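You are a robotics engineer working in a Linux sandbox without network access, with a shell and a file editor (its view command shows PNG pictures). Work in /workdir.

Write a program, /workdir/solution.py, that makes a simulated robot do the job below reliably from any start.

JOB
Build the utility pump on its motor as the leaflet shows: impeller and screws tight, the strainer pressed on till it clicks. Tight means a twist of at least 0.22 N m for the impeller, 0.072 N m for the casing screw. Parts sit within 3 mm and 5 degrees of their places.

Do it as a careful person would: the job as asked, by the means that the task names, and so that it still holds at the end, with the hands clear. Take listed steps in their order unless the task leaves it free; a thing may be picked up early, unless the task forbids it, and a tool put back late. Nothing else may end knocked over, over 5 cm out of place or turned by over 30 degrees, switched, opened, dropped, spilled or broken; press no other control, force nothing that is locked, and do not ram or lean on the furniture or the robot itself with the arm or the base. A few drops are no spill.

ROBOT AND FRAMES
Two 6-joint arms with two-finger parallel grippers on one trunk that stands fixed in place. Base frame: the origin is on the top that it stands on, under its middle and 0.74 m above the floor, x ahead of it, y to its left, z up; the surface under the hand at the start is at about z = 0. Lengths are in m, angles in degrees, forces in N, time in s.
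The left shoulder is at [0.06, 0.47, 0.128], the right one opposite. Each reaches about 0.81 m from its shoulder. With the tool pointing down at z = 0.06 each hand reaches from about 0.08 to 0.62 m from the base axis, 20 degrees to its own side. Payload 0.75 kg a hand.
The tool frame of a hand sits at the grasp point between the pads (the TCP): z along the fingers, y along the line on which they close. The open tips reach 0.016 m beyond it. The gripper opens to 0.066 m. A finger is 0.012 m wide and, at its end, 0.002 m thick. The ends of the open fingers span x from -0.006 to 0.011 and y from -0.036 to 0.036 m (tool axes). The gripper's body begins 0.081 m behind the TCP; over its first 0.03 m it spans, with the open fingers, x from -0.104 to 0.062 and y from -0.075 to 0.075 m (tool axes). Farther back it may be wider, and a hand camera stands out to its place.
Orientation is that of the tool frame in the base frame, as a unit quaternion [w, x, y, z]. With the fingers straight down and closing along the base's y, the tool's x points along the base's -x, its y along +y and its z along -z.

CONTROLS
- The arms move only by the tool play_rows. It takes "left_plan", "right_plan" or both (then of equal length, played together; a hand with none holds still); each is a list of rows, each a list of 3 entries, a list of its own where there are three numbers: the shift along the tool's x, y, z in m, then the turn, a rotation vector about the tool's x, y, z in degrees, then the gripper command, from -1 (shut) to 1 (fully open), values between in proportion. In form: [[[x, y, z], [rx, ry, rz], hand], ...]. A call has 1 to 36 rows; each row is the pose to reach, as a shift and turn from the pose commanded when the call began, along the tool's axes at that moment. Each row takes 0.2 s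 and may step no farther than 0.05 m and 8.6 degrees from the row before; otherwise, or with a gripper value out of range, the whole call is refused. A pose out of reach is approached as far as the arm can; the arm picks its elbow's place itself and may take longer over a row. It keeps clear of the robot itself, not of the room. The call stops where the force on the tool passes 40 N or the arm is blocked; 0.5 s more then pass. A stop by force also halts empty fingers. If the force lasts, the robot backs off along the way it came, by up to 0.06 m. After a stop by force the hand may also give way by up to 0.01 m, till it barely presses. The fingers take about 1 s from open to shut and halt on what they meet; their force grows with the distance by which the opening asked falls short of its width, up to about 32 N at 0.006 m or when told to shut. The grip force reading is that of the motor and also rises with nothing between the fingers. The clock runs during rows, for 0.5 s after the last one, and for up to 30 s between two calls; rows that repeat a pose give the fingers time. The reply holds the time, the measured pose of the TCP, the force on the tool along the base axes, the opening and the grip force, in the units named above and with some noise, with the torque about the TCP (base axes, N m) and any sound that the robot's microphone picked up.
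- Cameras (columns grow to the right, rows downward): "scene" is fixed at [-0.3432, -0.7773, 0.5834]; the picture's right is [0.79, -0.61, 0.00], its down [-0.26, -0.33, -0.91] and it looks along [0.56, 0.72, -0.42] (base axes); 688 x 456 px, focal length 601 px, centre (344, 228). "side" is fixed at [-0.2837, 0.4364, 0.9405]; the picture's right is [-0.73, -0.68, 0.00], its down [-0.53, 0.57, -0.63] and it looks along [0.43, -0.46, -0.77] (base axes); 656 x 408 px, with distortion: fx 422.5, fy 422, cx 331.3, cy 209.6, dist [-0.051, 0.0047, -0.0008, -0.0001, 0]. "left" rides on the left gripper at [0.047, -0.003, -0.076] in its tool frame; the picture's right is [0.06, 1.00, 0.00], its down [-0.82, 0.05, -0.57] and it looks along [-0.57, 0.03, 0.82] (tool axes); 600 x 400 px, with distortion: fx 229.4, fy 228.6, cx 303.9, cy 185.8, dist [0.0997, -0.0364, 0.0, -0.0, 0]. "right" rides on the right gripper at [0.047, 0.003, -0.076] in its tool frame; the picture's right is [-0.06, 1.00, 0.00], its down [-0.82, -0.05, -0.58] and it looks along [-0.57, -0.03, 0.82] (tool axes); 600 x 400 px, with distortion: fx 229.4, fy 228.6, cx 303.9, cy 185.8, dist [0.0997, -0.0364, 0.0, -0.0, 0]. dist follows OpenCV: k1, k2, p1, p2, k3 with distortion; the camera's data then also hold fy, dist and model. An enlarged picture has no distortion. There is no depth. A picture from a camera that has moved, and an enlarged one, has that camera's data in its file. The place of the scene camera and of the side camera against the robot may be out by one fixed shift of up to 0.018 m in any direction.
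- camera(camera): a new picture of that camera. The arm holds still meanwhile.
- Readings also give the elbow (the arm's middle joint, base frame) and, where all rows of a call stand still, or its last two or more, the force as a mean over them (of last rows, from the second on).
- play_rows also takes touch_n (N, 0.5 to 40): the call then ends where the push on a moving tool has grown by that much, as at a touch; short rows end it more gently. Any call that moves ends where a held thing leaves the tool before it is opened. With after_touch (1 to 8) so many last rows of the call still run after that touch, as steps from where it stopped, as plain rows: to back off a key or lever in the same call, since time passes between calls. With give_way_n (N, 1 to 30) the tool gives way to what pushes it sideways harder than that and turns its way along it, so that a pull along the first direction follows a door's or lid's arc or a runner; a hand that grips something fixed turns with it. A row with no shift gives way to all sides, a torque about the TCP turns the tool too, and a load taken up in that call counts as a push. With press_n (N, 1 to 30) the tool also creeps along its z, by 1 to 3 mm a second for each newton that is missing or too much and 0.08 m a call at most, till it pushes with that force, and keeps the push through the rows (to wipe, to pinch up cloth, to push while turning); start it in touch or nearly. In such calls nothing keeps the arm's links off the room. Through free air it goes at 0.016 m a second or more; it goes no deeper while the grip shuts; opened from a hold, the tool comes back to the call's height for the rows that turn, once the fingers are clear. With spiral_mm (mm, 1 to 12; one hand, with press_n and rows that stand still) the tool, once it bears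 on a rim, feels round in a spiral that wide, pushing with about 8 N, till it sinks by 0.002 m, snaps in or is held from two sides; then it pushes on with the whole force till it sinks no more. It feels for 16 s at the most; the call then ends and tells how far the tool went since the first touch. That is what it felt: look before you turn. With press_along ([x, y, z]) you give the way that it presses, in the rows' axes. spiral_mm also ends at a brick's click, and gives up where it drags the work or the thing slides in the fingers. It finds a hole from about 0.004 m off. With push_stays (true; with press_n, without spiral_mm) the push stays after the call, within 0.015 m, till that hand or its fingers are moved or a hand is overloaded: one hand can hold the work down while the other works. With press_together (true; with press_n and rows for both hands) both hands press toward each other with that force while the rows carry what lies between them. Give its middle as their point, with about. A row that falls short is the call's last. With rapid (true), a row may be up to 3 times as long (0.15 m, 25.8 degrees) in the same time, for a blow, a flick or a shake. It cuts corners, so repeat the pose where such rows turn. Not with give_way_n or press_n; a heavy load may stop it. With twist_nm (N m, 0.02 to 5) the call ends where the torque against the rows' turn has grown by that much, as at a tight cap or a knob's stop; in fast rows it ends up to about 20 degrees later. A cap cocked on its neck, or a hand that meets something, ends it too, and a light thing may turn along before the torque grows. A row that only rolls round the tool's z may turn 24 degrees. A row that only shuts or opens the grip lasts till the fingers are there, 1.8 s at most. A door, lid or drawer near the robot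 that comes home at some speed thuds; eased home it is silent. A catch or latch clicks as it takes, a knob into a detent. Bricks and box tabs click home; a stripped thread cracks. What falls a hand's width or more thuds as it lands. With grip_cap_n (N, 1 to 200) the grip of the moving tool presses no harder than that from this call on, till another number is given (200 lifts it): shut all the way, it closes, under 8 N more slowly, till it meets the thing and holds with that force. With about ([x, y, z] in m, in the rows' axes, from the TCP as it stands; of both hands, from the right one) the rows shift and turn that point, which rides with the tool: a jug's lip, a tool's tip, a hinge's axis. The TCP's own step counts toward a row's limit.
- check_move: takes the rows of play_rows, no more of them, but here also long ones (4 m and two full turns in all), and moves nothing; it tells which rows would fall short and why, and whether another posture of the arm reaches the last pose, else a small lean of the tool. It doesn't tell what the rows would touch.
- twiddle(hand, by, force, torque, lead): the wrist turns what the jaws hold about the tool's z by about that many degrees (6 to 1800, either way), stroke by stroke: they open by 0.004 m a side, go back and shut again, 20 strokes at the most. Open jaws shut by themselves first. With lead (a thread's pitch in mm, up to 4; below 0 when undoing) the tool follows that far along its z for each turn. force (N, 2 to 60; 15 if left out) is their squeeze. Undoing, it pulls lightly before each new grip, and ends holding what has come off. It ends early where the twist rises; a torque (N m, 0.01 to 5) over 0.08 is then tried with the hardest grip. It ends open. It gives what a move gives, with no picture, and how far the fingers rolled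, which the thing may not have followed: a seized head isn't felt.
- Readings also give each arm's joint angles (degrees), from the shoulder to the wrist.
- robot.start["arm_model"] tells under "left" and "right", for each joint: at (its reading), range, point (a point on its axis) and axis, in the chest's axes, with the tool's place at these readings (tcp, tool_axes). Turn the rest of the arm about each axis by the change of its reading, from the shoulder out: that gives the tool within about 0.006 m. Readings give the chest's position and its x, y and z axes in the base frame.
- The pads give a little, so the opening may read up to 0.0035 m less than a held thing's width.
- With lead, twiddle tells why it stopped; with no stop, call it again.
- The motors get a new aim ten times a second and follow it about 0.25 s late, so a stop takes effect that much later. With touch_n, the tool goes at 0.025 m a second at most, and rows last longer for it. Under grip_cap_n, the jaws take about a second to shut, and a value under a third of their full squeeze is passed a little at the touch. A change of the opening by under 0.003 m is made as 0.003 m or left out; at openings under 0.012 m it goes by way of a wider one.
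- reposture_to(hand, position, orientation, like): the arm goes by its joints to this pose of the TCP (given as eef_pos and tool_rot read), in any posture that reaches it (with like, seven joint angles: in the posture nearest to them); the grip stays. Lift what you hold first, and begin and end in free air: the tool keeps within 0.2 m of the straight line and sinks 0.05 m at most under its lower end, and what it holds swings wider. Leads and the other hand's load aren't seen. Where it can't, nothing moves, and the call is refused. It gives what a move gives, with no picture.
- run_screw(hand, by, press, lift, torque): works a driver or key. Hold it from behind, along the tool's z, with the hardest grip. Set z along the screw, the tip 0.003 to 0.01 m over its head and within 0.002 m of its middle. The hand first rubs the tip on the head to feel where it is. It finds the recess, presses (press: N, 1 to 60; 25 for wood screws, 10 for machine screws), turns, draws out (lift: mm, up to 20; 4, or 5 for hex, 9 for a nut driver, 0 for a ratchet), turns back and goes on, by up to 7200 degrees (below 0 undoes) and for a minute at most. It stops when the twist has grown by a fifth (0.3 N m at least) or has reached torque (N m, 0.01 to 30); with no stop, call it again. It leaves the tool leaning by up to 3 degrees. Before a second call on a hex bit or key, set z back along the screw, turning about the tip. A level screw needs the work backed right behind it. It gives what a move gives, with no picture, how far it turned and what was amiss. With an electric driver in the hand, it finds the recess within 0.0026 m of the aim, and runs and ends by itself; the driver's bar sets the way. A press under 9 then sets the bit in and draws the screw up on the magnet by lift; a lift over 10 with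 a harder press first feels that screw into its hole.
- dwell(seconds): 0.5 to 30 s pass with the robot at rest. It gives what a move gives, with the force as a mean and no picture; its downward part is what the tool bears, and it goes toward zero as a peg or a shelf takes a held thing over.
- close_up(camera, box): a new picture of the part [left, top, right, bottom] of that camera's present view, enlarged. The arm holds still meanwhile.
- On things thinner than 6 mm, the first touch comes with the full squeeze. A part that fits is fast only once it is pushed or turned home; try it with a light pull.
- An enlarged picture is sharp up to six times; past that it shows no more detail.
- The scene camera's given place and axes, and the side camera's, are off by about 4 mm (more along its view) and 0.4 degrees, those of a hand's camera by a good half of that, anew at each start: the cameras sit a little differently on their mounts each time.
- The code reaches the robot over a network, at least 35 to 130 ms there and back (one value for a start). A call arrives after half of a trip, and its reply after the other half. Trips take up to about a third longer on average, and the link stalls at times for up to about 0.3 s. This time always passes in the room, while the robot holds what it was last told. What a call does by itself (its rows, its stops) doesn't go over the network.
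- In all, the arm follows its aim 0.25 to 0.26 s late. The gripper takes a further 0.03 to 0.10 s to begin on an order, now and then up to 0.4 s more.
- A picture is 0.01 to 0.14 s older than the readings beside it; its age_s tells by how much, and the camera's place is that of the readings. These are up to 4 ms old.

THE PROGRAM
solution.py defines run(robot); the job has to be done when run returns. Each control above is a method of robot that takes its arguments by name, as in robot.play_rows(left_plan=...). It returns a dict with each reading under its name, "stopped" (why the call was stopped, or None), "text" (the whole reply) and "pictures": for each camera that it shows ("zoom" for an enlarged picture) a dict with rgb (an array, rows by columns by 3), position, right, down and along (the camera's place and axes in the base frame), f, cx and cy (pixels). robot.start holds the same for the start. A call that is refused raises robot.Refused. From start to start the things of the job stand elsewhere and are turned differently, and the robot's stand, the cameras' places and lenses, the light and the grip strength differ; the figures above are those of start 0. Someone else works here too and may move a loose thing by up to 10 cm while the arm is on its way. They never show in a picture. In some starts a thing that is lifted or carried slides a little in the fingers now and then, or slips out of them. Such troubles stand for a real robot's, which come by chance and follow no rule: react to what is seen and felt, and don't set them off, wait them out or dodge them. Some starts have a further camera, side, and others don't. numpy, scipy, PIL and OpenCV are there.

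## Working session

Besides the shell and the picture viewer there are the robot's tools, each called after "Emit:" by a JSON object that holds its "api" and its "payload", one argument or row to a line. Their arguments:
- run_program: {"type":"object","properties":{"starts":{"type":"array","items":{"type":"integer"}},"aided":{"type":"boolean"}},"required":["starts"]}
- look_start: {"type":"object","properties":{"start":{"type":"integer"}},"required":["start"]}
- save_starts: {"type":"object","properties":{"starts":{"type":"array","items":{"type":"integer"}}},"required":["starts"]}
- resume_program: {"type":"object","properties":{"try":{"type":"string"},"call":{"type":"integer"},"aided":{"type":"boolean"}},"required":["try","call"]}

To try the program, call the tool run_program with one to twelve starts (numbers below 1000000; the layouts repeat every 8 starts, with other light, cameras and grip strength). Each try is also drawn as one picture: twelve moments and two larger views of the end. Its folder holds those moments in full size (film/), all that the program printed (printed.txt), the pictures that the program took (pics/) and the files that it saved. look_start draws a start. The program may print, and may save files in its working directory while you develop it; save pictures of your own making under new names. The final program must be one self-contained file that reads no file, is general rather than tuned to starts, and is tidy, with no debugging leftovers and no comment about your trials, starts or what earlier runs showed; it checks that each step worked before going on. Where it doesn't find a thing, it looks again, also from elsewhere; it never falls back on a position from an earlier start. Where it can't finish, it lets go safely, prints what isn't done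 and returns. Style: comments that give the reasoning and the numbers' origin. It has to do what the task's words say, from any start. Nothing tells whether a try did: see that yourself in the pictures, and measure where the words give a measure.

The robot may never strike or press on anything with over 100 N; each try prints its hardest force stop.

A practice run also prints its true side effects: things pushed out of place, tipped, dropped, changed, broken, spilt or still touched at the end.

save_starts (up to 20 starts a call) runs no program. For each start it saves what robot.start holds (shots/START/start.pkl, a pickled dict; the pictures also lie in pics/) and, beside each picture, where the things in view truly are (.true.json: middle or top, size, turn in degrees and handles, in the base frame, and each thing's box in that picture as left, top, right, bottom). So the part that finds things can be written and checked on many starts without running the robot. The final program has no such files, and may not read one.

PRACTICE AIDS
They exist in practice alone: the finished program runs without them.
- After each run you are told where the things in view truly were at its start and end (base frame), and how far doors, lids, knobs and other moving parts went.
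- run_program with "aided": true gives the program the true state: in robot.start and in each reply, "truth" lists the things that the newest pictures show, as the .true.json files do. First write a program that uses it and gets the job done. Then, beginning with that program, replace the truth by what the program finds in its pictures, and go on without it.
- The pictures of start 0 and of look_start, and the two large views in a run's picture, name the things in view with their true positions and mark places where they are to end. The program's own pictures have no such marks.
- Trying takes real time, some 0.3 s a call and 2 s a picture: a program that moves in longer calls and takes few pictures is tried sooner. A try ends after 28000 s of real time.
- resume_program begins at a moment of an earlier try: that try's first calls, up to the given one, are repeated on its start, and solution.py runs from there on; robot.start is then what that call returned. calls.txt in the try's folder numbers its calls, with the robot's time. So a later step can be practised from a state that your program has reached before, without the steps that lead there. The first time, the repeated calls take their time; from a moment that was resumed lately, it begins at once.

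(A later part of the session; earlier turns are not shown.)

```bash
cd /workdir; cat src/g_job.py
```

```text
from f_hands import *  # BUILD-DROP


# ---------------------------------------------------------------------------------------
# The job, in the leaflet's order
# ---------------------------------------------------------------------------------------

# Where each part's foot belongs, above the motor's flange: measured on the built pump.
FOOT = {SEAT: 0.0, SEAL: 10 * MM, IMPELLER: 22 * MM, GASKET: 0.0, CASING: 3.6 * MM, STRAINER: 40.3 * MM}
EAR_HEIGHT = 39.2 * MM  # the tops of the casing's ears
SEATED = 40.1 * MM  # a screw head's underside, once it bears on its ear
SCREW_PITCH = 0.8 * MM
# Twist beyond the wrist's own friction. That is known to 0.03 N m only, so these are two
# thirds more than the job asks.
IMPELLER_TWIST, SCREW_TWIST = 0.36, 0.12


def driver_pose(arm, point, lean, tip=UP * 87 * MM):
    """The hand at the start of a stroke, with the driver's tip (in the tool's frame) at a point."""
    result = hand_pose((0, 0, 0), arm.outward(point), lean) @ turn_z(-140)
    result[:3, 3] = point - result[:3, :3] @ tip
    return result


def least_lean(arm, screw):
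    """How far the driver has to lean for an arm to bring it over a screw."""
    above = carry(screw, UP * (SCREW.height + 18 * MM))
    return next((lean for lean in range(30) if arm.room(driver_pose(arm, above, lean)) > 4), 30)


class Job(Hands):
    def __init__(self, robot):
        super().__init__(robot)
        self.retry = 0  # how often the present step has failed
        self.calibrated = set()
        self.brought = set()  # parts that have been over the motor, and may be lying on it
        self.loose = {IMPELLER, STRAINER}  # parts that may look home without being fast
        self.screws = {}  # by ear: the pose of the screw in it
        self.ears = {}  # by ear: the pose of its top
        self.stand_home = None  # where the driver's stand belongs, while it is elsewhere
        self.farthest = None  # the screw that it has been moved for

    # ----- steps that several parts share

    def home(self, part):
        return self.motor @ shift(z=FOOT[part])

    def handiest(self):
        return self.nearest_first(self.motor)[0]

    def on_motor(self, arm, part):
        """How high a part is above its place on the motor, at its highest point, and the
        bearing of that point. None if it doesn't show there, or has to be put on anew."""
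        if apart(arm.tool, self.motor) > 0.02 or part.radius > 0.04:
            self.look_at(arm, self.home(part)[:3, 3], 0.2)
        self.read_motor(arm)
        home = self.home(part)
        picture = arm.snap(*part.spots(home, 10 * MM))
        guesses = [home @ shift(z=more * MM) @ turn_z(turn) for more in (0, 3, 6, 10, 14) for turn in part.turns]
        on_shaft = part in (SEAT, SEAL, IMPELLER)
        spread = leeway(0.7, 3, 0.3 if on_shaft else 3, 4)
        seen = locate(picture, part.shape, guesses, 1.5 * MM, spread, [(MOTOR_BODY, self.motor)])
        if part is CASING:
            seen = fit_turn(picture, part, seen, spread)
        high = (seen.place - home)[2, 3] + part.radius * np.sin(np.radians(tilt(seen.place)))
        if on_shaft:  # where the line of sight to it meets the shaft tells more than its size does
            eye, top = picture.frame[:3, 3], carry(seen.place, UP * part.height)
            sight = top - eye
            high += max(sight[2] * ((home[:2, 3] - top[:2]) @ sight[:2]) / np.sum(sight[:2] ** 2), -4 * MM)
        log("on motor", part.name, "%.2f" % seen.score, gap(home, seen.place)[:3] / MM, np.degrees(gap(home, seen.place)[3:]), "high %.1f" % (high / MM))  # BUILD-DROP
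        if seen.score < FAIR or apart(seen.place, home) > (6 if on_shaft else 3) * MM:
            return None
        # Nothing guides the casing's turn, and a degree puts its ears 1 mm beside the motor's.
        if part is CASING and angle_between(seen.place[:3, 0] * (1, 1, 0), home[:3, 0]) > 1.2:
            self.places[part] = upright(seen.place)
            return None
        return high, bearing(-seen.place[:3, 2])

    def fetch(self, part, height):
        """Takes a part in such a way that the hand can bring it to a height over its place."""
        arm = self.take(part, shift(z=height) @ self.home(part))
        self.brought.add(part)
        return arm

    def bring(self, arm, heights, turn=0.0):
        """Lines a hand's load up over its place on the motor, and returns that place."""
        part, casing = arm.load.part, self.home(CASING)

        def look(target):
            nonlocal casing
            self.read_load(arm)
            if part is STRAINER:  # by now the casing hides the motor
                seen = locate(arm.snap(*CASING.spots(casing)), CASING.shape, [casing], 5 * MM,
                              leeway(2, 1, 0.5, 1), [(part.shape, arm.tool @ arm.load.held)])
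                casing = seen.place if seen.score > FAIR else casing
                return pose(target[:3, :3], carry(casing, UP * (FOOT[part] - FOOT[CASING])))
            if part is not CASING:
                self.read_motor(arm)
            return pose(target[:3, :3], self.home(part)[:3, 3])

        foot = self.home(part)[:3, 3]
        target = self.home(part) if part is CASING else facing(arm.load.held, foot, arm.outward(foot) + turn)
        return self.line_up(arm, target, heights, look)

    def press_on(self, part, heights, most, least=10):
        """Presses a part on from the last of some heights, which is 4 mm over what it goes onto."""
        arm = self.fetch(part, heights[1])
        for _ in range(4):
            target = self.bring(arm, heights)
            self.press(arm, target @ inverse(arm.load.held), arm.load.held[:3, 3], most, least)
            if arm.clicked:
                self.loose.discard(part)
            if (arm.tool @ arm.load.held - target)[2, 3] < heights[-1] - 6 * MM:
                self.let_go(arm)
                return arm
            arm.rise(15 * MM, 5 * MM)
        raise Trouble(f"the {part.name} keeps coming down on a rim")

    def mount(self, part, put, tolerance, push):
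        """Has a part put on the motor, unless an earlier try has left it there, and then
        pushed or turned on until it is fast and a picture shows it home."""
        arm = self.handiest()
        if part not in self.brought or self.on_motor(arm, part) is None:
            arm = put()
        for _ in range(4):
            seen = self.on_motor(arm, part)
            if seen is None:
                raise Trouble(f"the {part.name} doesn't show on the motor as it should")
            if seen[0] < tolerance and part not in self.loose:
                self.places.pop(part, None)
                self.built.append((part, shift(z=FOOT[part])))
                return
            arm = self.handiest()
            push(arm, seen[1])
        raise Trouble(f"the {part.name} stays loose, or {seen[0] / MM:.0f} mm high")

    # ----- the steps

    def get_ready(self):
        for arm in self.arms:
            if arm not in self.calibrated:
                self.read_fingers(arm)
                if MOTOR not in self.places:
                    self.find_motor(arm)
                self.calibrate(arm)
                self.calibrated.add(arm)
        self.search([CASING, GASKET, HOLDER, IMPELLER, STRAINER, DRIVER, SEAT, SEAL])

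    def fit_ring(self, part):
        """The seat slides down the shaft freely; the seal is tight on it and takes 20 N."""
        clear = MOTOR.height - FOOT[part]
        top = self.home(part)[:3, 3] + UP * part.height
        self.mount(part, lambda: self.press_on(part, (clear + 22 * MM, clear + 4 * MM), 30), 2.2 * MM,
                   lambda arm, _: self.push_with_tips(arm, top, arm.outward(top), 12 * MM, 40))

    def start_impeller(self):
        """The impeller only perches on the shaft's end, so it gets a first turn in the hand."""
        clear = MOTOR.height - FOOT[IMPELLER]
        arm = self.fetch(IMPELLER, clear + 4 * MM)
        target = self.bring(arm, (clear + 25 * MM, clear + 4 * MM), 135)
        if np.linalg.norm(arm.load.held[:2, 3]) > 2.5 * MM or tilt(arm.load.held) > 4:
            raise Trouble("the impeller has slid off the wrist's axis")
        arm.sink((arm.tool @ arm.load.held - target)[2, 3] - clear + 4 * MM)  # to the shaft, and 4 N onto it
        arm.roll_to(135, 12, twist_nm=0.1)
        self.let_go(arm)
        return arm

    def twist_up(self, arm, twist, step, steps):
        """Turns on step by step until the wrist's twist reaches a figure, and tells if it did."""
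        for _ in range(steps):
            if not arm.roll_to(arm.rolled + step):
                break
            readings = [arm.twist]
            while len(readings) < 3 and np.mean(readings) > twist - 0.03:  # a reading's noise is 0.02
                arm.hold_still()
                readings.append(arm.twist)
            log("  twist", np.array(readings), "roll %.1f" % arm.rolled)  # BUILD-DROP
            if np.mean(readings) >= twist:
                return True
        return False

    def turn_impeller(self, arm, _):
        """Strokes of 270 degrees, with a grip light enough to slip, then tightening with a hard one."""
        tips = FOOT[IMPELLER] - 2 * MM  # the pads then cover the disc's rim all the way down
        start = hand_pose(self.motor[:3, 3] + UP * (tips + TIPS), arm.outward(self.motor[:3, 3]) + 135)
        self.travel(arm, [shift(z=30 * MM) @ start], OPENING)
        if arm.come_down(start, np.zeros(3), 20 * MM) > 3 * MM:
            raise Trouble("the fingers came down on the impeller")
        arm.relax()
        free, tight = [], False
        for _ in range(12):  # 5.9 mm of thread at a pitch of 1.25 take 7 strokes
            arm.settle(start, np.zeros(3), 8 * MM)
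            arm.shut(15)
            if abs(arm.opening - 2 * IMPELLER.radius) > 4 * MM:
                break
            if arm.roll_to(135, 12, twist_nm=0.1):
                free.append(arm.twist)
            else:
                arm.shut()
                tight = self.twist_up(arm, np.median(free or [0.16]) + IMPELLER_TWIST, 2.5, 14)
            log("stroke", "%.0f" % arm.rolled, np.array(free), (arm.tool - start)[:3, 3] / MM, arm.force)  # BUILD-DROP
            if tight:
                self.loose.discard(IMPELLER)
                break
            arm.roll_to(-135, opening=OPENING)
        arm.open_to(OPENING)
        arm.rise(HOVER)

    def lay_gasket(self):
        """The finger inside the ring has to stay above the spigot, so the ring is let go
        6 mm up, where it sticks."""
        arm = self.fetch(GASKET, 22 * MM)
        target = self.bring(arm, (50 * MM, 22 * MM))
        arm.sink_to(target[2, 3] + 10.5 * MM, (0, 0, TIPS))
        self.let_go(arm, 13 * MM)  # any wider, and the inner finger would meet the impeller
        return arm

    def push_gasket(self, arm, highest):
        """Pushed at one point, the ring would seesaw; so it is pushed at three."""
        for where in highest + np.array([0, 120, -120]):
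            point = self.motor[:3, 3] + polar(47 * MM, where, GASKET.height)
            outward = arm.outward(point)
            self.push_with_tips(arm, point, outward + wrap(where - 90 - outward, 180), 0.0, 25)

    def fit_casing(self):
        top = self.home(CASING)[:3, 3] + UP * CASING.height
        self.mount(CASING, lambda: self.press_on(CASING, (52 * MM, 33 * MM, 10 * MM), 25, 15), 2.5 * MM,
                   lambda arm, _: self.push_with_tips(arm, top, arm.outward(top), 30 * MM, 25))

    def see_screw(self, arm, ear, spread, picture=None):
        """Measures the place of the screw in an ear anew, and tells whether it shows."""
        screw = self.screws[ear]
        picture = picture or arm.snap((carry(screw, UP * SHANK), 0.032))
        screens = [(EAR_TOP, self.ears[ear])] + ([(arm.load.part.shape, arm.tool @ arm.load.held)] if arm.load else [])
        seen = locate(picture, SCREW.shape, [screw], 3 * MM, spread, screens)
        log("screw", ear, "%.2f" % seen.score, (seen.place - self.ears[ear])[:2, 3] / MM, "head %.2f" % ((seen.place[2, 3] + SHANK - MOTOR.rests) / MM))  # BUILD-DROP
        if seen.score > FAIR:
            self.screws[ear] = upright(seen.place)
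        return seen.score > FAIR

    def insert_screw(self, ear):
        """Let go half way in, a screw drops down its ear to the thread in the flange."""
        top = self.motor @ shift(*EARS[ear] * MM, EAR_HEIGHT)
        arm = self.loaded_arm() or self.take(SCREW, shift(z=20 * MM) @ top)
        heading = arm.outward(top[:3, 3]) + (0, 25, -25)[self.retry % 3]  # for another view and posture
        self.ears[ear] = self.lower_into(arm, EAR_TOP, top, np.zeros(3), 18 * MM, heading)
        self.let_go(arm)
        self.screws[ear] = shift(z=-EAR_HEIGHT) @ self.ears[ear]
        if not self.see_screw(arm, ear, leeway(0.7, 2, 0.3)):
            raise Trouble("a screw doesn't show in its ear")

    def run_screw_down(self, ear):
        """The fingers are quicker than the driver and can't slip off, but are too weak to
        tighten. They stop short of the seat, as one seated screw would cock the casing."""
        arm, pads = self.handiest(), np.array([3 * MM, 0, TIPS])

        def tips():
            head = carry(self.screws[ear], UP * (SHANK - 1 * MM))
            return np.r_[head[:2], max(head[2], MOTOR.rests + EAR_HEIGHT + 1.8 * MM)]

        def hand(height):
            return grip_pose(tips() + UP * height, arm.outward(tips()) + 100, 0, pads)

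        self.travel(arm, [hand(30 * MM)], 20 * MM)
        arm.land(hand(14 * MM), pads, 1.5 * MM)
        if not self.see_screw(arm, ear, leeway(1.5, 0.3, 0.3)):
            raise Trouble("a screw doesn't show in its ear")
        arm.come_down(hand(0), pads, 8 * MM)
        arm.relax()
        for _ in range(13):
            if self.screws[ear][2, 3] + SHANK < MOTOR.rests + SEATED + 1.1 * MM:
                break
            arm.settle(hand(0), pads, 6 * MM)
            arm.shut()
            if arm.opening < 6 * MM:
                arm.open_to(20 * MM)
                raise Trouble("the fingers missed a screw's head")
            free = arm.roll_to(100, twist_nm=0.1)
            arm.roll_to(-100, opening=15 * MM)
            arm.hold_still()
            self.screws[ear] = shift(z=-SCREW_PITCH * 200 / 360) @ self.screws[ear]
            self.see_screw(arm, ear, leeway(0.1, 1, 0.1))
            if not free:
                break
        arm.open_to(20 * MM)
        arm.rise(30 * MM)

    def see_driver(self):
        """Looks at the driver in its stand, and returns the stand's place."""
        arm = self.nearest_first(self.find(DRIVER))[0]
        self.look_at(arm, carry(self.places[DRIVER], UP * DRIVER.height / 2), 0.22)
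        if not self.look_again(arm, DRIVER, 8 * MM):
            raise Trouble("the screwdriver doesn't show in its stand")
        self.see_stand(arm, self.places[DRIVER])
        return self.places[STAND]

    def move_stand(self, spot):
        """Carries the stand, with the driver in it, to a spot on the bench, without turning it."""
        def there(place):
            return shift(*spot[:2] - place[:2, 3]) @ place

        if apart(self.see_driver(), shift(*spot)) > 0.02:
            arm = self.take(STAND, there(self.places[STAND]))
            self.set_down(arm, there(arm.load.origin))
            if apart(self.see_driver(), shift(*spot)) > 0.02:
                raise Trouble("the screwdriver's stand isn't where it was set down")

    def hand_driver_over(self):
        """Leaning by more than 12 degrees, the bit slips in the cross. If the arm on the
        driver's side would have to, it brings the driver to where the other arm can take it."""
        arm = self.nearest_first(self.find(DRIVER) if self.stand_home is None else self.stand_home)[0]
        other = next(each for each in self.arms if each is not arm)
        farthest = max(self.screws.values(), key=partial(least_lean, arm))
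        if least_lean(arm, farthest) <= 12 or least_lean(other, farthest) > 0:
            return
        if self.stand_home is None:
            self.stand_home = self.see_driver()

        def ease(spot):
            """Both arms have to lift their load there, and to keep off the mast and the pump."""
            heading = arm.outward(spot) + wrap(bearing(self.stand_home[:3, 0]) - arm.outward(spot), 90)
            grasp = grip_pose(spot + UP * GRIPS[STAND].tips, heading)
            return min(arm.room(shift(z=0.05) @ grasp), other.room(hand_pose(spot + UP * 0.15, other.outward(spot))),
                       (np.linalg.norm(spot) - 0.14) / 0.002, self.clearance(arm, [grasp], OPENING, (STAND, DRIVER)) / MM - 3)

        # Beside the jig, as the leaflet stands behind it.
        spots = [np.array([x, y, 0]) for x in np.arange(0, 0.35, 0.01) for y in np.arange(-0.15, 0.15, 0.005)]
        spots = [spot for spot in spots if carry(inverse(self.motor), spot)[0] < 0.105
                 and self.room_at(STAND.foot + spot, (STAND, DRIVER)) > 6 * MM]
        spot = max(spots, key=ease, default=None)
        log("spot", spot, ease(spot))  # BUILD-DROP
        if spot is not None and ease(spot) > 3:
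            self.farthest = farthest
            self.move_stand(spot)

    def tighten_screw(self, ear):
        """Strokes of 275 degrees, of which up to 90 go by before the bit drops into the cross.
        For the far ears the driver has to lean, which the cross allows under a firm push."""
        arm = self.loaded_arm() or self.take(DRIVER, self.farthest)

        def recess():
            return carry(self.screws[ear], UP * SCREW.height)

        def hand(height, lean, tip=None):
            return driver_pose(arm, recess() + UP * height, lean, arm.load.held[:3, 3] if tip is None else tip)

        def in_recess():
            miss = carry(arm.tool, tip) - recess()
            log("bit at", miss / MM, arm.force, "roll %.0f" % arm.rolled)  # BUILD-DROP
            return np.linalg.norm(miss[:2]) < 2.5 * MM and -9 * MM < miss[2] < -2.5 * MM

        lean = least_lean(arm, self.screws[ear])
        self.travel(arm, [hand(18 * MM, lean)])
        log("tighten", ear, "lean", lean)  # BUILD-DROP
        for _ in range(8):
            arm.roll_to(-140)
            arm.hold_still()
            picture = arm.snap(*DRIVER.spots(arm.tool @ arm.load.held), (recess(), 25 * MM))
            self.read_load(arm, picture)
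            log_screws()  # BUILD-DROP
            tip = arm.load.held[:3, 3]
            if tip[2] < 79 * MM or tilt(arm.load.held) > 7:  # higher up, the pads' taper squeezes it out
                raise Trouble("the screwdriver has shifted in the fingers")
            self.see_screw(arm, ear, leeway(1.5, 0.3, 0.3), picture)
            arm.land(hand(3 * MM, lean), tip, 0.7 * MM)
            arm.sink(carry(arm.tool, tip)[2] - recess()[2] + 4.5 * MM, 2.6 * MM)
            arm.glide(arm.aim + arm.strain(arm.joints, 11 * arm.tool[:3, 2], tip), 2)
            tight = False
            if in_recess():
                # With the wrist's axis on the screw, the driver swings into line by itself.
                arm.play([arm.aim + arm.joints_for(hand(0, lean, UP * tip[2])) - arm.joints_for(hand(0, lean))])
                # A faster turn would run on after the stop, and force the bit out of the cross.
                arm.roll_to(135, 4, twist_nm=SCREW_TWIST)
                tight = "torque" in str(arm.reply["stopped"]) and in_recess()
                log("rolled %.0f" % arm.rolled, tight, repr(arm.reply["stopped"]))  # BUILD-DROP
            arm.rise(recess()[2] + 13 * MM - carry(arm.tool, tip)[2], 6 * MM)
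            if arm.adrift:
                arm.anchor()
            if tight:
                return
        raise Trouble("a screw doesn't get tight")

    def return_driver(self):
        if self.loaded_arm():
            self.put_back(self.loaded_arm())
        if self.farthest is None:
            self.see_driver()
        else:
            self.move_stand(self.stand_home[:3, 3])

    def push_strainer(self, arm, _):
        """It drops on to 1 mm above its place, so only the click tells that it is fast. Of the
        arm's strain two thirds arrive, and the click may take 25 N."""
        top = self.home(STRAINER)[:3, 3] + UP * STRAINER.height
        self.push_with_tips(arm, top, arm.outward(top), 20 * MM, 45, 45)
        if arm.clicked:
            self.loose.discard(STRAINER)

    # ----- the whole

    def steps(self):
        ears = list(enumerate(("first", "second", "third")))
        return ([("find the motor and the parts", self.get_ready),
                 ("fit the seal seat", partial(self.fit_ring, SEAT)),
                 ("fit the shaft seal", partial(self.fit_ring, SEAL)),
                 ("screw the impeller on", partial(self.mount, IMPELLER, self.start_impeller, 2.5 * MM, self.turn_impeller)),
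                 ("fit the gasket", partial(self.mount, GASKET, self.lay_gasket, 3 * MM, self.push_gasket)),
                 ("fit the casing", self.fit_casing)]
                + [(f"put the {nth} screw in", partial(self.insert_screw, ear)) for ear, nth in ears]
                + [(f"run the {nth} screw down", partial(self.run_screw_down, ear)) for ear, nth in ears]
                + [("bring the screwdriver within reach", self.hand_driver_over)]
                # Twice round, as each screw may ease those before it.
                + [(f"{verb} the {nth} screw", partial(self.tighten_screw, ear))
                   for verb in ("tighten", "check") for ear, nth in ears]
                + [("put the screwdriver back", self.return_driver),
                   ("press the strainer on", partial(self.mount, STRAINER, partial(
                       self.press_on, STRAINER, (36 * MM, 17.5 * MM), 10), 2.5 * MM, self.push_strainer))])

    def back_off(self, keep=None):
        """Frees the hands after trouble. A load goes back to its place, to be taken anew."""
        for arm in self.arms:
            if arm.tool[2, 3] < 0.25:
                arm.open_to(arm.opening + 6 * MM)
                arm.rise(HOVER, 6 * MM)
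            if self.carrying(arm) and arm.load.part is not keep:
                self.put_back(arm)

    def attempt(self, name, step):
        for retry in range(6):
            self.retry, self.grasp = retry, None
            try:
                if retry:  # a screw is no easier to get into its holder than into its ear
                    self.back_off(SCREW if retry % 3 else None)
                step()
                return True
            except Trouble as trouble:
                print(f"Trying to {name}: {trouble}.")
                log("TROUBLE", name, trouble)  # BUILD-DROP
                self.spoilt += [self.grasp] if self.grasp else []
        return False

    def withdraw(self):
        """Leaves the hands empty and clear of everything, whatever has gone before."""
        if self.loaded_arm() and not self.attempt("put down what is held", self.back_off):
            self.attempt("lay it on the bench", self.lay_down)
        for arm in self.arms:
            self.attempt(f"park the {arm.name} arm", partial(self.park, arm))


def run(robot):
    job = Job(robot)
    left = job.steps()
    while left and job.attempt(*left[0]):
        left.pop(0)
    job.withdraw()
    print("Not done: " + ", ".join(name for name, _ in left) + "." if left else "The pump is built.")
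```

```bash
cd /workdir; cat src/f_hands.py
```

```text
from e_cell import *  # BUILD-DROP


# ---------------------------------------------------------------------------------------
# Taking, carrying and setting down
# ---------------------------------------------------------------------------------------

PAD = np.array([3.5, 0, 12]) * MM  # the middle of the pads' last 8 mm, in the tool's frame
TIP_CORNERS = np.array([(8.8, 0, 16), (-0.8, 0, 15.7)]) * MM
HOVER = 40 * MM  # how far over its grasp the hand first looks at a part


class Grip:
    """How a part is taken, in mm and degrees.

    tips    the finger tips' height above its foot
    width   its width between the pads; they open by `spare` more
    aside   how far beside its axis the hand is
    turns   the headings that it allows, from the part's own; any, if there are none
    leans   how far the hand may lean
    rolls   the wrist is to turn it, so it has to lie on the tool's axis
    """

    def __init__(self, tips, width, spare=22, aside=0, turns=(), leans=(0, 8, 16, 24, 32), rolls=False):
        self.tips, self.width, self.aside = tips * MM, width * MM, aside * MM
        self.opening, self.turns = min((width + spare) * MM, OPENING), np.array(turns)
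        self.pad, self.leans = (np.zeros(3), (0,)) if rolls else (PAD, leans)


GRIPS = {
    SEAT: Grip(5, 22),
    SEAL: Grip(5, 19),
    IMPELLER: Grip(1.5, 56, rolls=True),
    # By its wall, clear of the rails. The wall has 24 facets, each as wide as a finger, which
    # can wedge in one and not come free; so the finger goes across the corner between two.
    GASKET: Grip(-4, 5.6, spare=10, aside=46.2, turns=[side + off for side in (0, 90, 180, 270) for off in (-7.5, 7.5)]),
    CASING: Grip(38, 37.6),  # by its neck
    SCREW: Grip(41, 9, spare=15),  # by its head
    DRIVER: Grip(71, 33.3, turns=(0, 180), rolls=True),  # by the flats, where the handle is widest
    STAND: Grip(24, 60, turns=(0, 90, 180, 270)),  # the driver then just fits under the hand
    STRAINER: Grip(8, 52),
}


class Load:
    """A part in a hand: its pose in the tool's frame, and the place that it came from."""

    def __init__(self, part, held, origin, opening):
        self.part, self.held, self.origin, self.opening = part, held, origin, opening
        self.score = 1.0  # how well its outline has fitted in the hand
        self.hole = 0.0  # where along its holder it stood, if in one
        self.riders = {}  # what stands in it, with poses in its frame


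def grip_pose(point, heading, lean=0.0, pad=PAD):
    """The hand with its pads on the upright line through a point, and its tips at its height."""
    result = hand_pose((0, 0, 0), heading, lean)
    result[:3, 3] = point - np.r_[carry(result, pad)[:2], carry(result, TIP_CORNERS)[:, 2].min()]
    return result


def facing(held, foot, heading):
    """The upright pose at `foot` of a round part whose hand is to have a given heading."""
    turned = hand_pose((0, 0, 0), heading) @ held
    return pose(swing(turned[:3, 2], UP) @ turned[:3, :3], foot)


def tilt(place):
    return angle_between(place[:3, 2] * np.sign(place[2, 2]), UP)


def leanings(driver):
    """The places of the driver if it leans on its stand's rim, as it may by up to 9 degrees."""
    rim = shift(z=STAND.height - DRIVER.rests)
    return [upright(driver @ rim) @ pose(spin(polar(np.radians(lean), toward))) @ inverse(rim)
            for lean, step in ((4, 60), (8, 30)) for toward in range(0, 360, step)]


def slipped(tool, held, slides, swings):
    """The places of a load that has slid down its axis (mm) and swung about the pads."""
    return [tool @ shift(*PAD) @ pose(spin([0, np.radians(swung), 0])) @ shift(*-PAD) @ held @ shift(z=-slide * MM)
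            for slide in slides for swung in swings]


def fit_load(picture, tool, load, screens):
    """Fits a load where it last sat, and at other places too if that is in doubt."""
    part, masked, spread = load.part, picture.masked, leeway(2, 3, 3, 3)
    if part.stands_in:  # the fingers' mask would cover most of a head or a handle
        picture.masked = 0 * masked
    if part is SCREW:
        # A highlight makes its shank look thinner, and so farther, than it is. Its
        # distance is better known from its head, which can't move across the pads.
        spread = spread + pinned(UP * SHANK, unit(np.cross(load.held[1, :3], UP)))
    seen = other = locate(picture, part.shape, [tool @ load.held], 0, spread, screens)
    if part is SCREW:
        guesses = slipped(tool, inverse(tool) @ seen.place, range(-3, 6), range(-8, 9))
        other = locate(picture, part.shape, guesses, 0.1 * MM, spread, screens, level=False)
    elif seen.score < 0.9 * load.score:
        if part.stands_in:
            guesses = slipped(tool, load.held, (0, -3, 3, -6), sorted(np.arange(-9, 9.1, 1.5), key=abs))
        else:
            turns = sorted(range(-20, 21, 5), key=abs) if part in (IMPELLER, CASING) else (0,)
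            guesses = [place @ turn_z(turn) for place in slipped(tool, load.held, (0, -3, 3, -6), (0,)) for turn in turns]
        other = locate(picture, part.shape, guesses, 5 * MM, spread, screens, level=False)
        load.score = other.score
    picture.masked = masked
    return other if other.merit() > 1.05 * seen.merit() else seen


class Hands(Cell):
    def __init__(self, robot):
        super().__init__(robot)
        self.grasp = None  # the latest one, as (part, arm, lean, turn)
        self.spoilt = []  # grasps that were followed by trouble

    # ----- taking

    def find(self, part):
        """Where a part is; if that isn't known, it is looked for, first where it last was."""
        if part not in self.places:
            if part is SCREW:
                self.find_screw()
            else:
                self.search([part], next((place for missed, place in self.misses[::-1] if missed is part), None))
        if part not in self.places:
            raise Trouble(f"the {part.name} is nowhere to be seen")
        return self.places[part]

    def forget(self, part):
        self.misses.append((part, self.places.pop(part)))

    def find_screw(self):
        """Looks into each of the holder's holes in turn."""
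        for _ in range(3):
            holder = self.find(HOLDER)
            arm = self.nearest_first(holder)[0]
            self.look_at(arm, carry(holder, UP * HOLDER.height), 0.22)
            if not self.look_again(arm, HOLDER, 0.02):
                continue
            holder = self.places[HOLDER]
            for x in HOLDER_HOLES:
                self.places[SCREW] = upright(holder) @ shift(x * MM, 0, SCREW.rests)
                if self.look_again(arm, SCREW, 4 * MM):
                    return
            self.forget(HOLDER)  # with no screw in it, it may be some other block

    def look_again(self, arm, part, reach):
        """Measures a part's place anew, or forgets that place if the part isn't there."""
        place, holder = self.places[part], part.stands_in
        picture = arm.snap(*part.spots(place, reach))
        screens = self.screens(arm) + [(other.shape, at) for other, at in self.places.items() if other.stands_in is part]
        if holder:
            screens.append((holder.shape, self.places.get(holder, shift(*place[:2, 3]))))
        spread = leeway(3, 1, 2, 3) if holder else leeway(5, 3, 0.5, 3)
        seen = locate(picture, part.shape, [place], reach, spread, screens)
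        if part is CASING:  # its round body would fit at any turn
            seen = fit_turn(picture, part, seen, spread)
        if part is DRIVER and seen.score < SURE:
            seen = max(seen, locate(picture, part.shape, leanings(place), reach, spread, screens), key=Fit.merit)
        if seen.score < FAIR:
            self.forget(part)
            return False
        self.places[part] = seen.place if holder else upright(seen.place)
        return True

    def grasps(self, part, destination):
        """Ways to take a part, as (arm, lean, turn, the part's pose in the hand), best first.

        A hand that leans outward reaches farther, but an upright one grips better. The
        same grasp has to reach the destination too, and should be unlike any that failed.
        """
        place, grip, choices = upright(self.places[part]), GRIPS[part], []
        point = place[:3, 3] + UP * grip.tips
        if part is GASKET and place[2, 3] < part.rests / 2:  # off its rails, the tips have to stay above the bench
            point[2] = place[2, 3] + 0.5 * MM
        for arm in self.arms:
            outward = arm.outward(point)
            turns = wrap(bearing(place[:3, 0]) - outward + grip.turns) if len(grip.turns) else range(-160, 161, 20)
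            for lean, turn in ((lean, turn) for lean in grip.leans for turn in turns):
                heading = outward + turn
                grasp = grip_pose(point + polar(grip.aside, heading + 90), heading, lean, grip.pad)
                held = inverse(grasp) @ place
                poses = [grasp, shift(z=HOVER) @ grasp]
                if destination is not None:
                    foot = destination[:3, 3]
                    keeps_turn = part in (CASING, STAND)
                    poses.append((destination if keeps_turn else facing(held, foot, arm.outward(foot))) @ inverse(held))
                room = min(arm.room(each) for each in poses)
                on_bench = poses[::2] if part is STAND else poses[:1]
                if room > 1 and self.clearance(arm, on_bench, grip.opening, (part, part.stands_in)) > 4 * MM:
                    alike = sum(int(old[2] == lean) + int(abs(old[3] - turn) < 15) for old in self.spoilt if old[:2] == (part, arm))
                    cost = (lean + abs(turn) / 10 + 3 * max(0, 12 - room) + 5 * alike
                            + 10 * apart(grasp, shift(*arm.chain.shoulder)))
                    choices.append((cost, arm, lean, turn, held))
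        return [choice[1:] for choice in sorted(choices, key=lambda choice: choice[0])]

    def approach(self, part, destination):
        """Brings an open hand to 12 mm above its grasp, or tells that the part has gone."""
        self.find(part)
        for arm, lean, turn, held in self.grasps(part, destination):
            try:
                self.travel(arm, [shift(z=HOVER) @ self.places[part] @ inverse(held)], GRIPS[part].opening, HOVER)
                self.grasp = part, arm, lean, turn
                break
            except NoWay:
                continue
        else:
            del self.places[part]  # it is to be looked for anew, in case it lies elsewhere
            raise Trouble(f"neither arm can get at the {part.name}")
        log("approach", part.name, arm.name, "lean %.0f" % tilt(held), "turn %.0f" % arm.rolled)  # BUILD-DROP
        within = 0.6 * MM if part.stands_in else 1 * MM
        for look in range(4):
            if not self.look_again(arm, part, 5 * MM if look or part is SCREW else 20 * MM):
                return None
            above = shift(z=12 * MM) @ self.places[part] @ inverse(held)
            if angle_between(above[:3, 0], arm.tool[:3, 0]) > 20:  # turned so far, it needs another grasp
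                return None
            if look and np.linalg.norm((carry(arm.tool, PAD) - carry(above, PAD))[:2]) < 1.5 * within:
                break
            arm.land(above, PAD, within)
        return arm, held

    def take(self, part, destination=None):
        """Takes a part up, with whichever arm suits, and tells which that is."""
        for _ in range(4):
            found = self.approach(part, destination)
            if found:
                break
        else:
            raise Trouble(f"the {part.name} is never where it was seen")
        arm, held = found
        place, holder = self.places[part], part.stands_in
        if arm.sink_to((place @ inverse(held))[2, 3]) > 2.5 * MM:
            raise Trouble(f"the fingers came down on the {part.name}")
        arm.shut()
        log("shut %.1f" % (arm.opening / MM), gap(place @ inverse(held), arm.tool)[:3] / MM, arm.force)  # BUILD-DROP
        if not -3.5 * MM < arm.opening - GRIPS[part].width < 2 * MM:  # the pads give that much
            arm.open_to(GRIPS[part].opening)
            raise Trouble(f"the fingers didn't shut on the {part.name} as they should")
        # The fingers centre the part; along the pads it stays where it was.
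        actual = inverse(arm.tool) @ place
        actual[1, 3] = held[1, 3]
        arm.load = Load(part, actual, self.places.pop(part), arm.opening)
        arm.load.riders = {other: inverse(place) @ self.places.pop(other) for other in list(self.places) if other.stands_in is part}
        if holder is STAND:
            self.see_stand(arm, place)
        if holder is HOLDER:
            along = carry(inverse(self.places[HOLDER]), place[:3, 3])[0]
            arm.load.hole = min(HOLDER_HOLES, key=lambda x: abs(x * MM - along)) * MM
        if not (arm.rise(holder.height + 12 * MM, 4 * MM) if holder else arm.rise(30 * MM)):
            raise Trouble(f"the {part.name} didn't come up freely")
        if holder:
            self.read_load(arm)
        return arm

    def see_stand(self, arm, driver):
        """Notes the place of the stand under the driver, which is to go back into it."""
        guess = shift(*driver[:2, 3], driver[2, 3] - DRIVER.rests)
        self.places[STAND] = upright(locate(
            arm.snap(*STAND.spots(guess)), STAND.shape, [guess @ turn_z(turn) for turn in STAND.turns],
            3 * MM, leeway(1, 1, 0.3, 4), [(DRIVER.shape, driver)]).place)

    # ----- carrying

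    def carrying(self, arm):
        """Tells whether the fingers still have their load."""
        if arm.load and arm.opening < 0.6 * arm.load.opening:
            self.misses.append((arm.load.part, arm.tool @ arm.load.held))
            arm.load = None
        return arm.load is not None

    def loaded_arm(self):
        return next((arm for arm in self.arms if self.carrying(arm)), None)

    def read_load(self, arm, picture=None, screens=()):
        """Measures how the load sits in the fingers, where it may have slid or swung."""
        part, load = arm.load.part, arm.load
        if not self.carrying(arm):
            raise Trouble(f"the {part.name} has slipped out of the fingers")
        seen = fit_load(picture or arm.snap(*part.spots(arm.tool @ load.held)), arm.tool, load, screens)
        if seen.score < (0.2 if part is SCREW else FAIR):  # a bright shank may not stand out from the bench
            raise Trouble(f"the {part.name} doesn't show in the fingers as it should")
        load.held = inverse(arm.tool) @ seen.place
        log("held", part.name, "%.2f" % seen.score, load.held[:3, 3] / MM, np.degrees(load.held[:2, 2]), "open %.1f" % (arm.opening / MM))  # BUILD-DROP

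    def line_up(self, arm, target, heights, look):
        """Brings the load over a target pose, to one height after another. In between,
        `look(target)` measures both the load and the target anew, and returns the latter."""
        def hand(height):
            return shift(z=height) @ target @ inverse(arm.load.held)

        self.travel(arm, [arm.within_reach(hand(heights[0]))])
        for count, height in enumerate(heights[1:] + heights[-1:] * 3):
            target = look(target)
            log("line up", (arm.tool @ arm.load.held - target)[:3, 3] / MM)  # BUILD-DROP
            if count >= len(heights) - 1 and apart(arm.tool @ arm.load.held, target) < 0.7 * MM:
                break
            arm.land(hand(height), arm.load.held[:3, 3], 0.5 * MM if height == heights[-1] else 1.5 * MM)
        return target

    # ----- setting down

    def press(self, arm, home, point, most, least=10):
        """Pushes a point of the hand down to where it is in the pose `home`, or until a click.

        The aim runs 6 mm ahead of the hand. Whenever that stalls, the arm is strained by
        5 N more: up to `least` once it is home, and up to `most` before. If it stalls more
        than 2 mm out of line, it has met a rim, and force would only wedge the part.
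        """
        floor, force, before = carry(home, point)[2], 0, np.inf
        arm.clicked = False
        for _ in range(24):
            ahead = max(carry(arm.tool, point)[2] - 6 * MM - floor, 0)
            joints = arm.joints_for(shift(z=ahead) @ home, arm.joints)
            if not arm.glide(joints + arm.lead(joints) + arm.strain(joints, -UP * force, point), 3) or arm.clicked:
                break
            height = carry(arm.tool, point)[2]
            log("  push", force, (carry(arm.tool, point) - carry(home, point)) / MM, arm.force)  # BUILD-DROP
            if before - height < 2.5 * MM:
                if force == 0 and apart(arm.tool @ shift(*point), home @ shift(*point)) > 2 * MM:
                    break
                if force >= (least if height < floor + 1 * MM else most):
                    break
                force += 5
            before = height
        # Without its strain the hand won't lurch when the fingers open.
        joints = arm.joints_for(shift(z=carry(arm.tool, point)[2] - floor) @ home, arm.joints)
        arm.glide(joints + arm.lead(joints, 0.0), 3)

    def let_go(self, arm, opening=None):
        part, arm.load = arm.load.part, None
        arm.open_to(opening or GRIPS[part].opening)
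        arm.rise(HOVER)

    def lower_into(self, arm, shape, place, mouth, depth, heading=None):
        """Lowers the tip of a screw or the driver into a hole. The hole's `mouth` is a point
        of a shape that shows in the same pictures as the tip, so that errors of the camera's
        pose cancel. Returns that shape's place."""
        part = arm.load.part

        def look(target):
            nonlocal place
            picture = arm.snap(*part.spots(arm.tool @ arm.load.held), (carry(place, mouth), 25 * MM))
            self.read_load(arm, picture)
            seen = locate(picture, shape, [place], 5 * MM, leeway(2, 0.1, 0.3, 1), [(part.shape, arm.tool @ arm.load.held)])
            if seen.score < FAIR:
                raise Trouble(f"the hole for the {part.name} doesn't show")
            place = upright(seen.place)
            return pose(target[:3, :3], carry(place, mouth))

        target = (pose(upright(arm.load.origin)[:3, :3], carry(place, mouth)) if heading is None
                  else facing(arm.load.held, carry(place, mouth), heading))
        for _ in range(3):
            target = self.line_up(arm, target, (40 * MM, 15 * MM, 6 * MM), look)
            short = arm.sink_to(target[2, 3] - 6 * MM, arm.load.held[:3, 3])
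            # A tip that meets the rim may push the part up in the fingers instead of stopping them.
            self.read_load(arm, screens=[(shape, place)])
            miss = (arm.tool @ arm.load.held - target)[:3, 3]
            log("lowered", miss / MM, "%.1f" % (short / MM), arm.force)  # BUILD-DROP
            if miss[2] < -3.5 * MM and np.linalg.norm(miss[:2]) < 2.5 * MM:
                if arm.sink_to(target[2, 3] - depth, arm.load.held[:3, 3]) < depth / 3:
                    return place
            arm.rise(target[2, 3] + 15 * MM - (arm.tool @ arm.load.held)[2, 3], 4 * MM)
        raise Trouble(f"the {part.name} doesn't go into its hole")

    def set_down(self, arm, place):
        load = arm.load
        self.travel(arm, [shift(z=HOVER) @ place @ inverse(load.held)])
        arm.come_down(place @ inverse(load.held), PAD, 8 * MM)
        if self.carrying(arm):
            self.places[load.part] = place
            self.places.update({other: place @ at for other, at in load.riders.items()})
            self.let_go(arm)

    def put_back(self, arm):
        """Returns the load to where it was taken from, turned as it was."""
        part, origin, holder = arm.load.part, arm.load.origin, arm.load.part.stands_in
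        if holder is None:
            return self.set_down(arm, origin)
        mouth = np.array([arm.load.hole, 0, holder.height])
        for _ in range(3):  # the holder may have been moved meanwhile
            origin[:2, 3] = carry(self.find(holder), mouth)[:2]
            self.travel(arm, [arm.within_reach(shift(z=0.07) @ origin @ inverse(arm.load.held))])
            if self.look_again(arm, holder, 20 * MM):
                break
        # 14 mm up the driver's bit, its shank may catch on the rim; let go before that, it finds its own way.
        depth = 11 * MM if part is DRIVER else holder.height - part.rests - 2 * MM
        origin[:2, 3] = carry(self.lower_into(arm, holder.shape, self.find(holder), mouth, depth), mouth)[:2]
        self.places[part] = origin
        self.let_go(arm)

    def lay_down(self):
        """The last resort for a load: onto the bench, at the clearest of some spots."""
        arm = self.loaded_arm()
        if arm:
            held = arm.load.held
            spots = [np.array([x, y * arm.side, 0]) for x in (0.1, 0.16, 0.22) for y in (0.15, 0.2, 0.25, 0.3, 0.4, 0.5)]
            self.set_down(arm, max((facing(held, spot, arm.outward(spot)) for spot in spots), key=lambda place: (
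                arm.room(place @ inverse(held)) > 3, self.clearance(arm, [place @ inverse(held)]))))

    def push_with_tips(self, arm, point, heading, opening, most, least=10):
        """Pushes on a point with the finger tips, from straight above."""
        tips = TIP_CORNERS.mean(0)
        home = grip_pose(point, heading, 0, tips)
        self.travel(arm, [shift(z=height) @ home for height in (45 * MM, 65 * MM)], opening)
        arm.land(shift(z=15 * MM) @ home, tips, 0.8 * MM)
        self.press(arm, home, tips, most, least)
        arm.rise(HOVER + 5 * MM)
```

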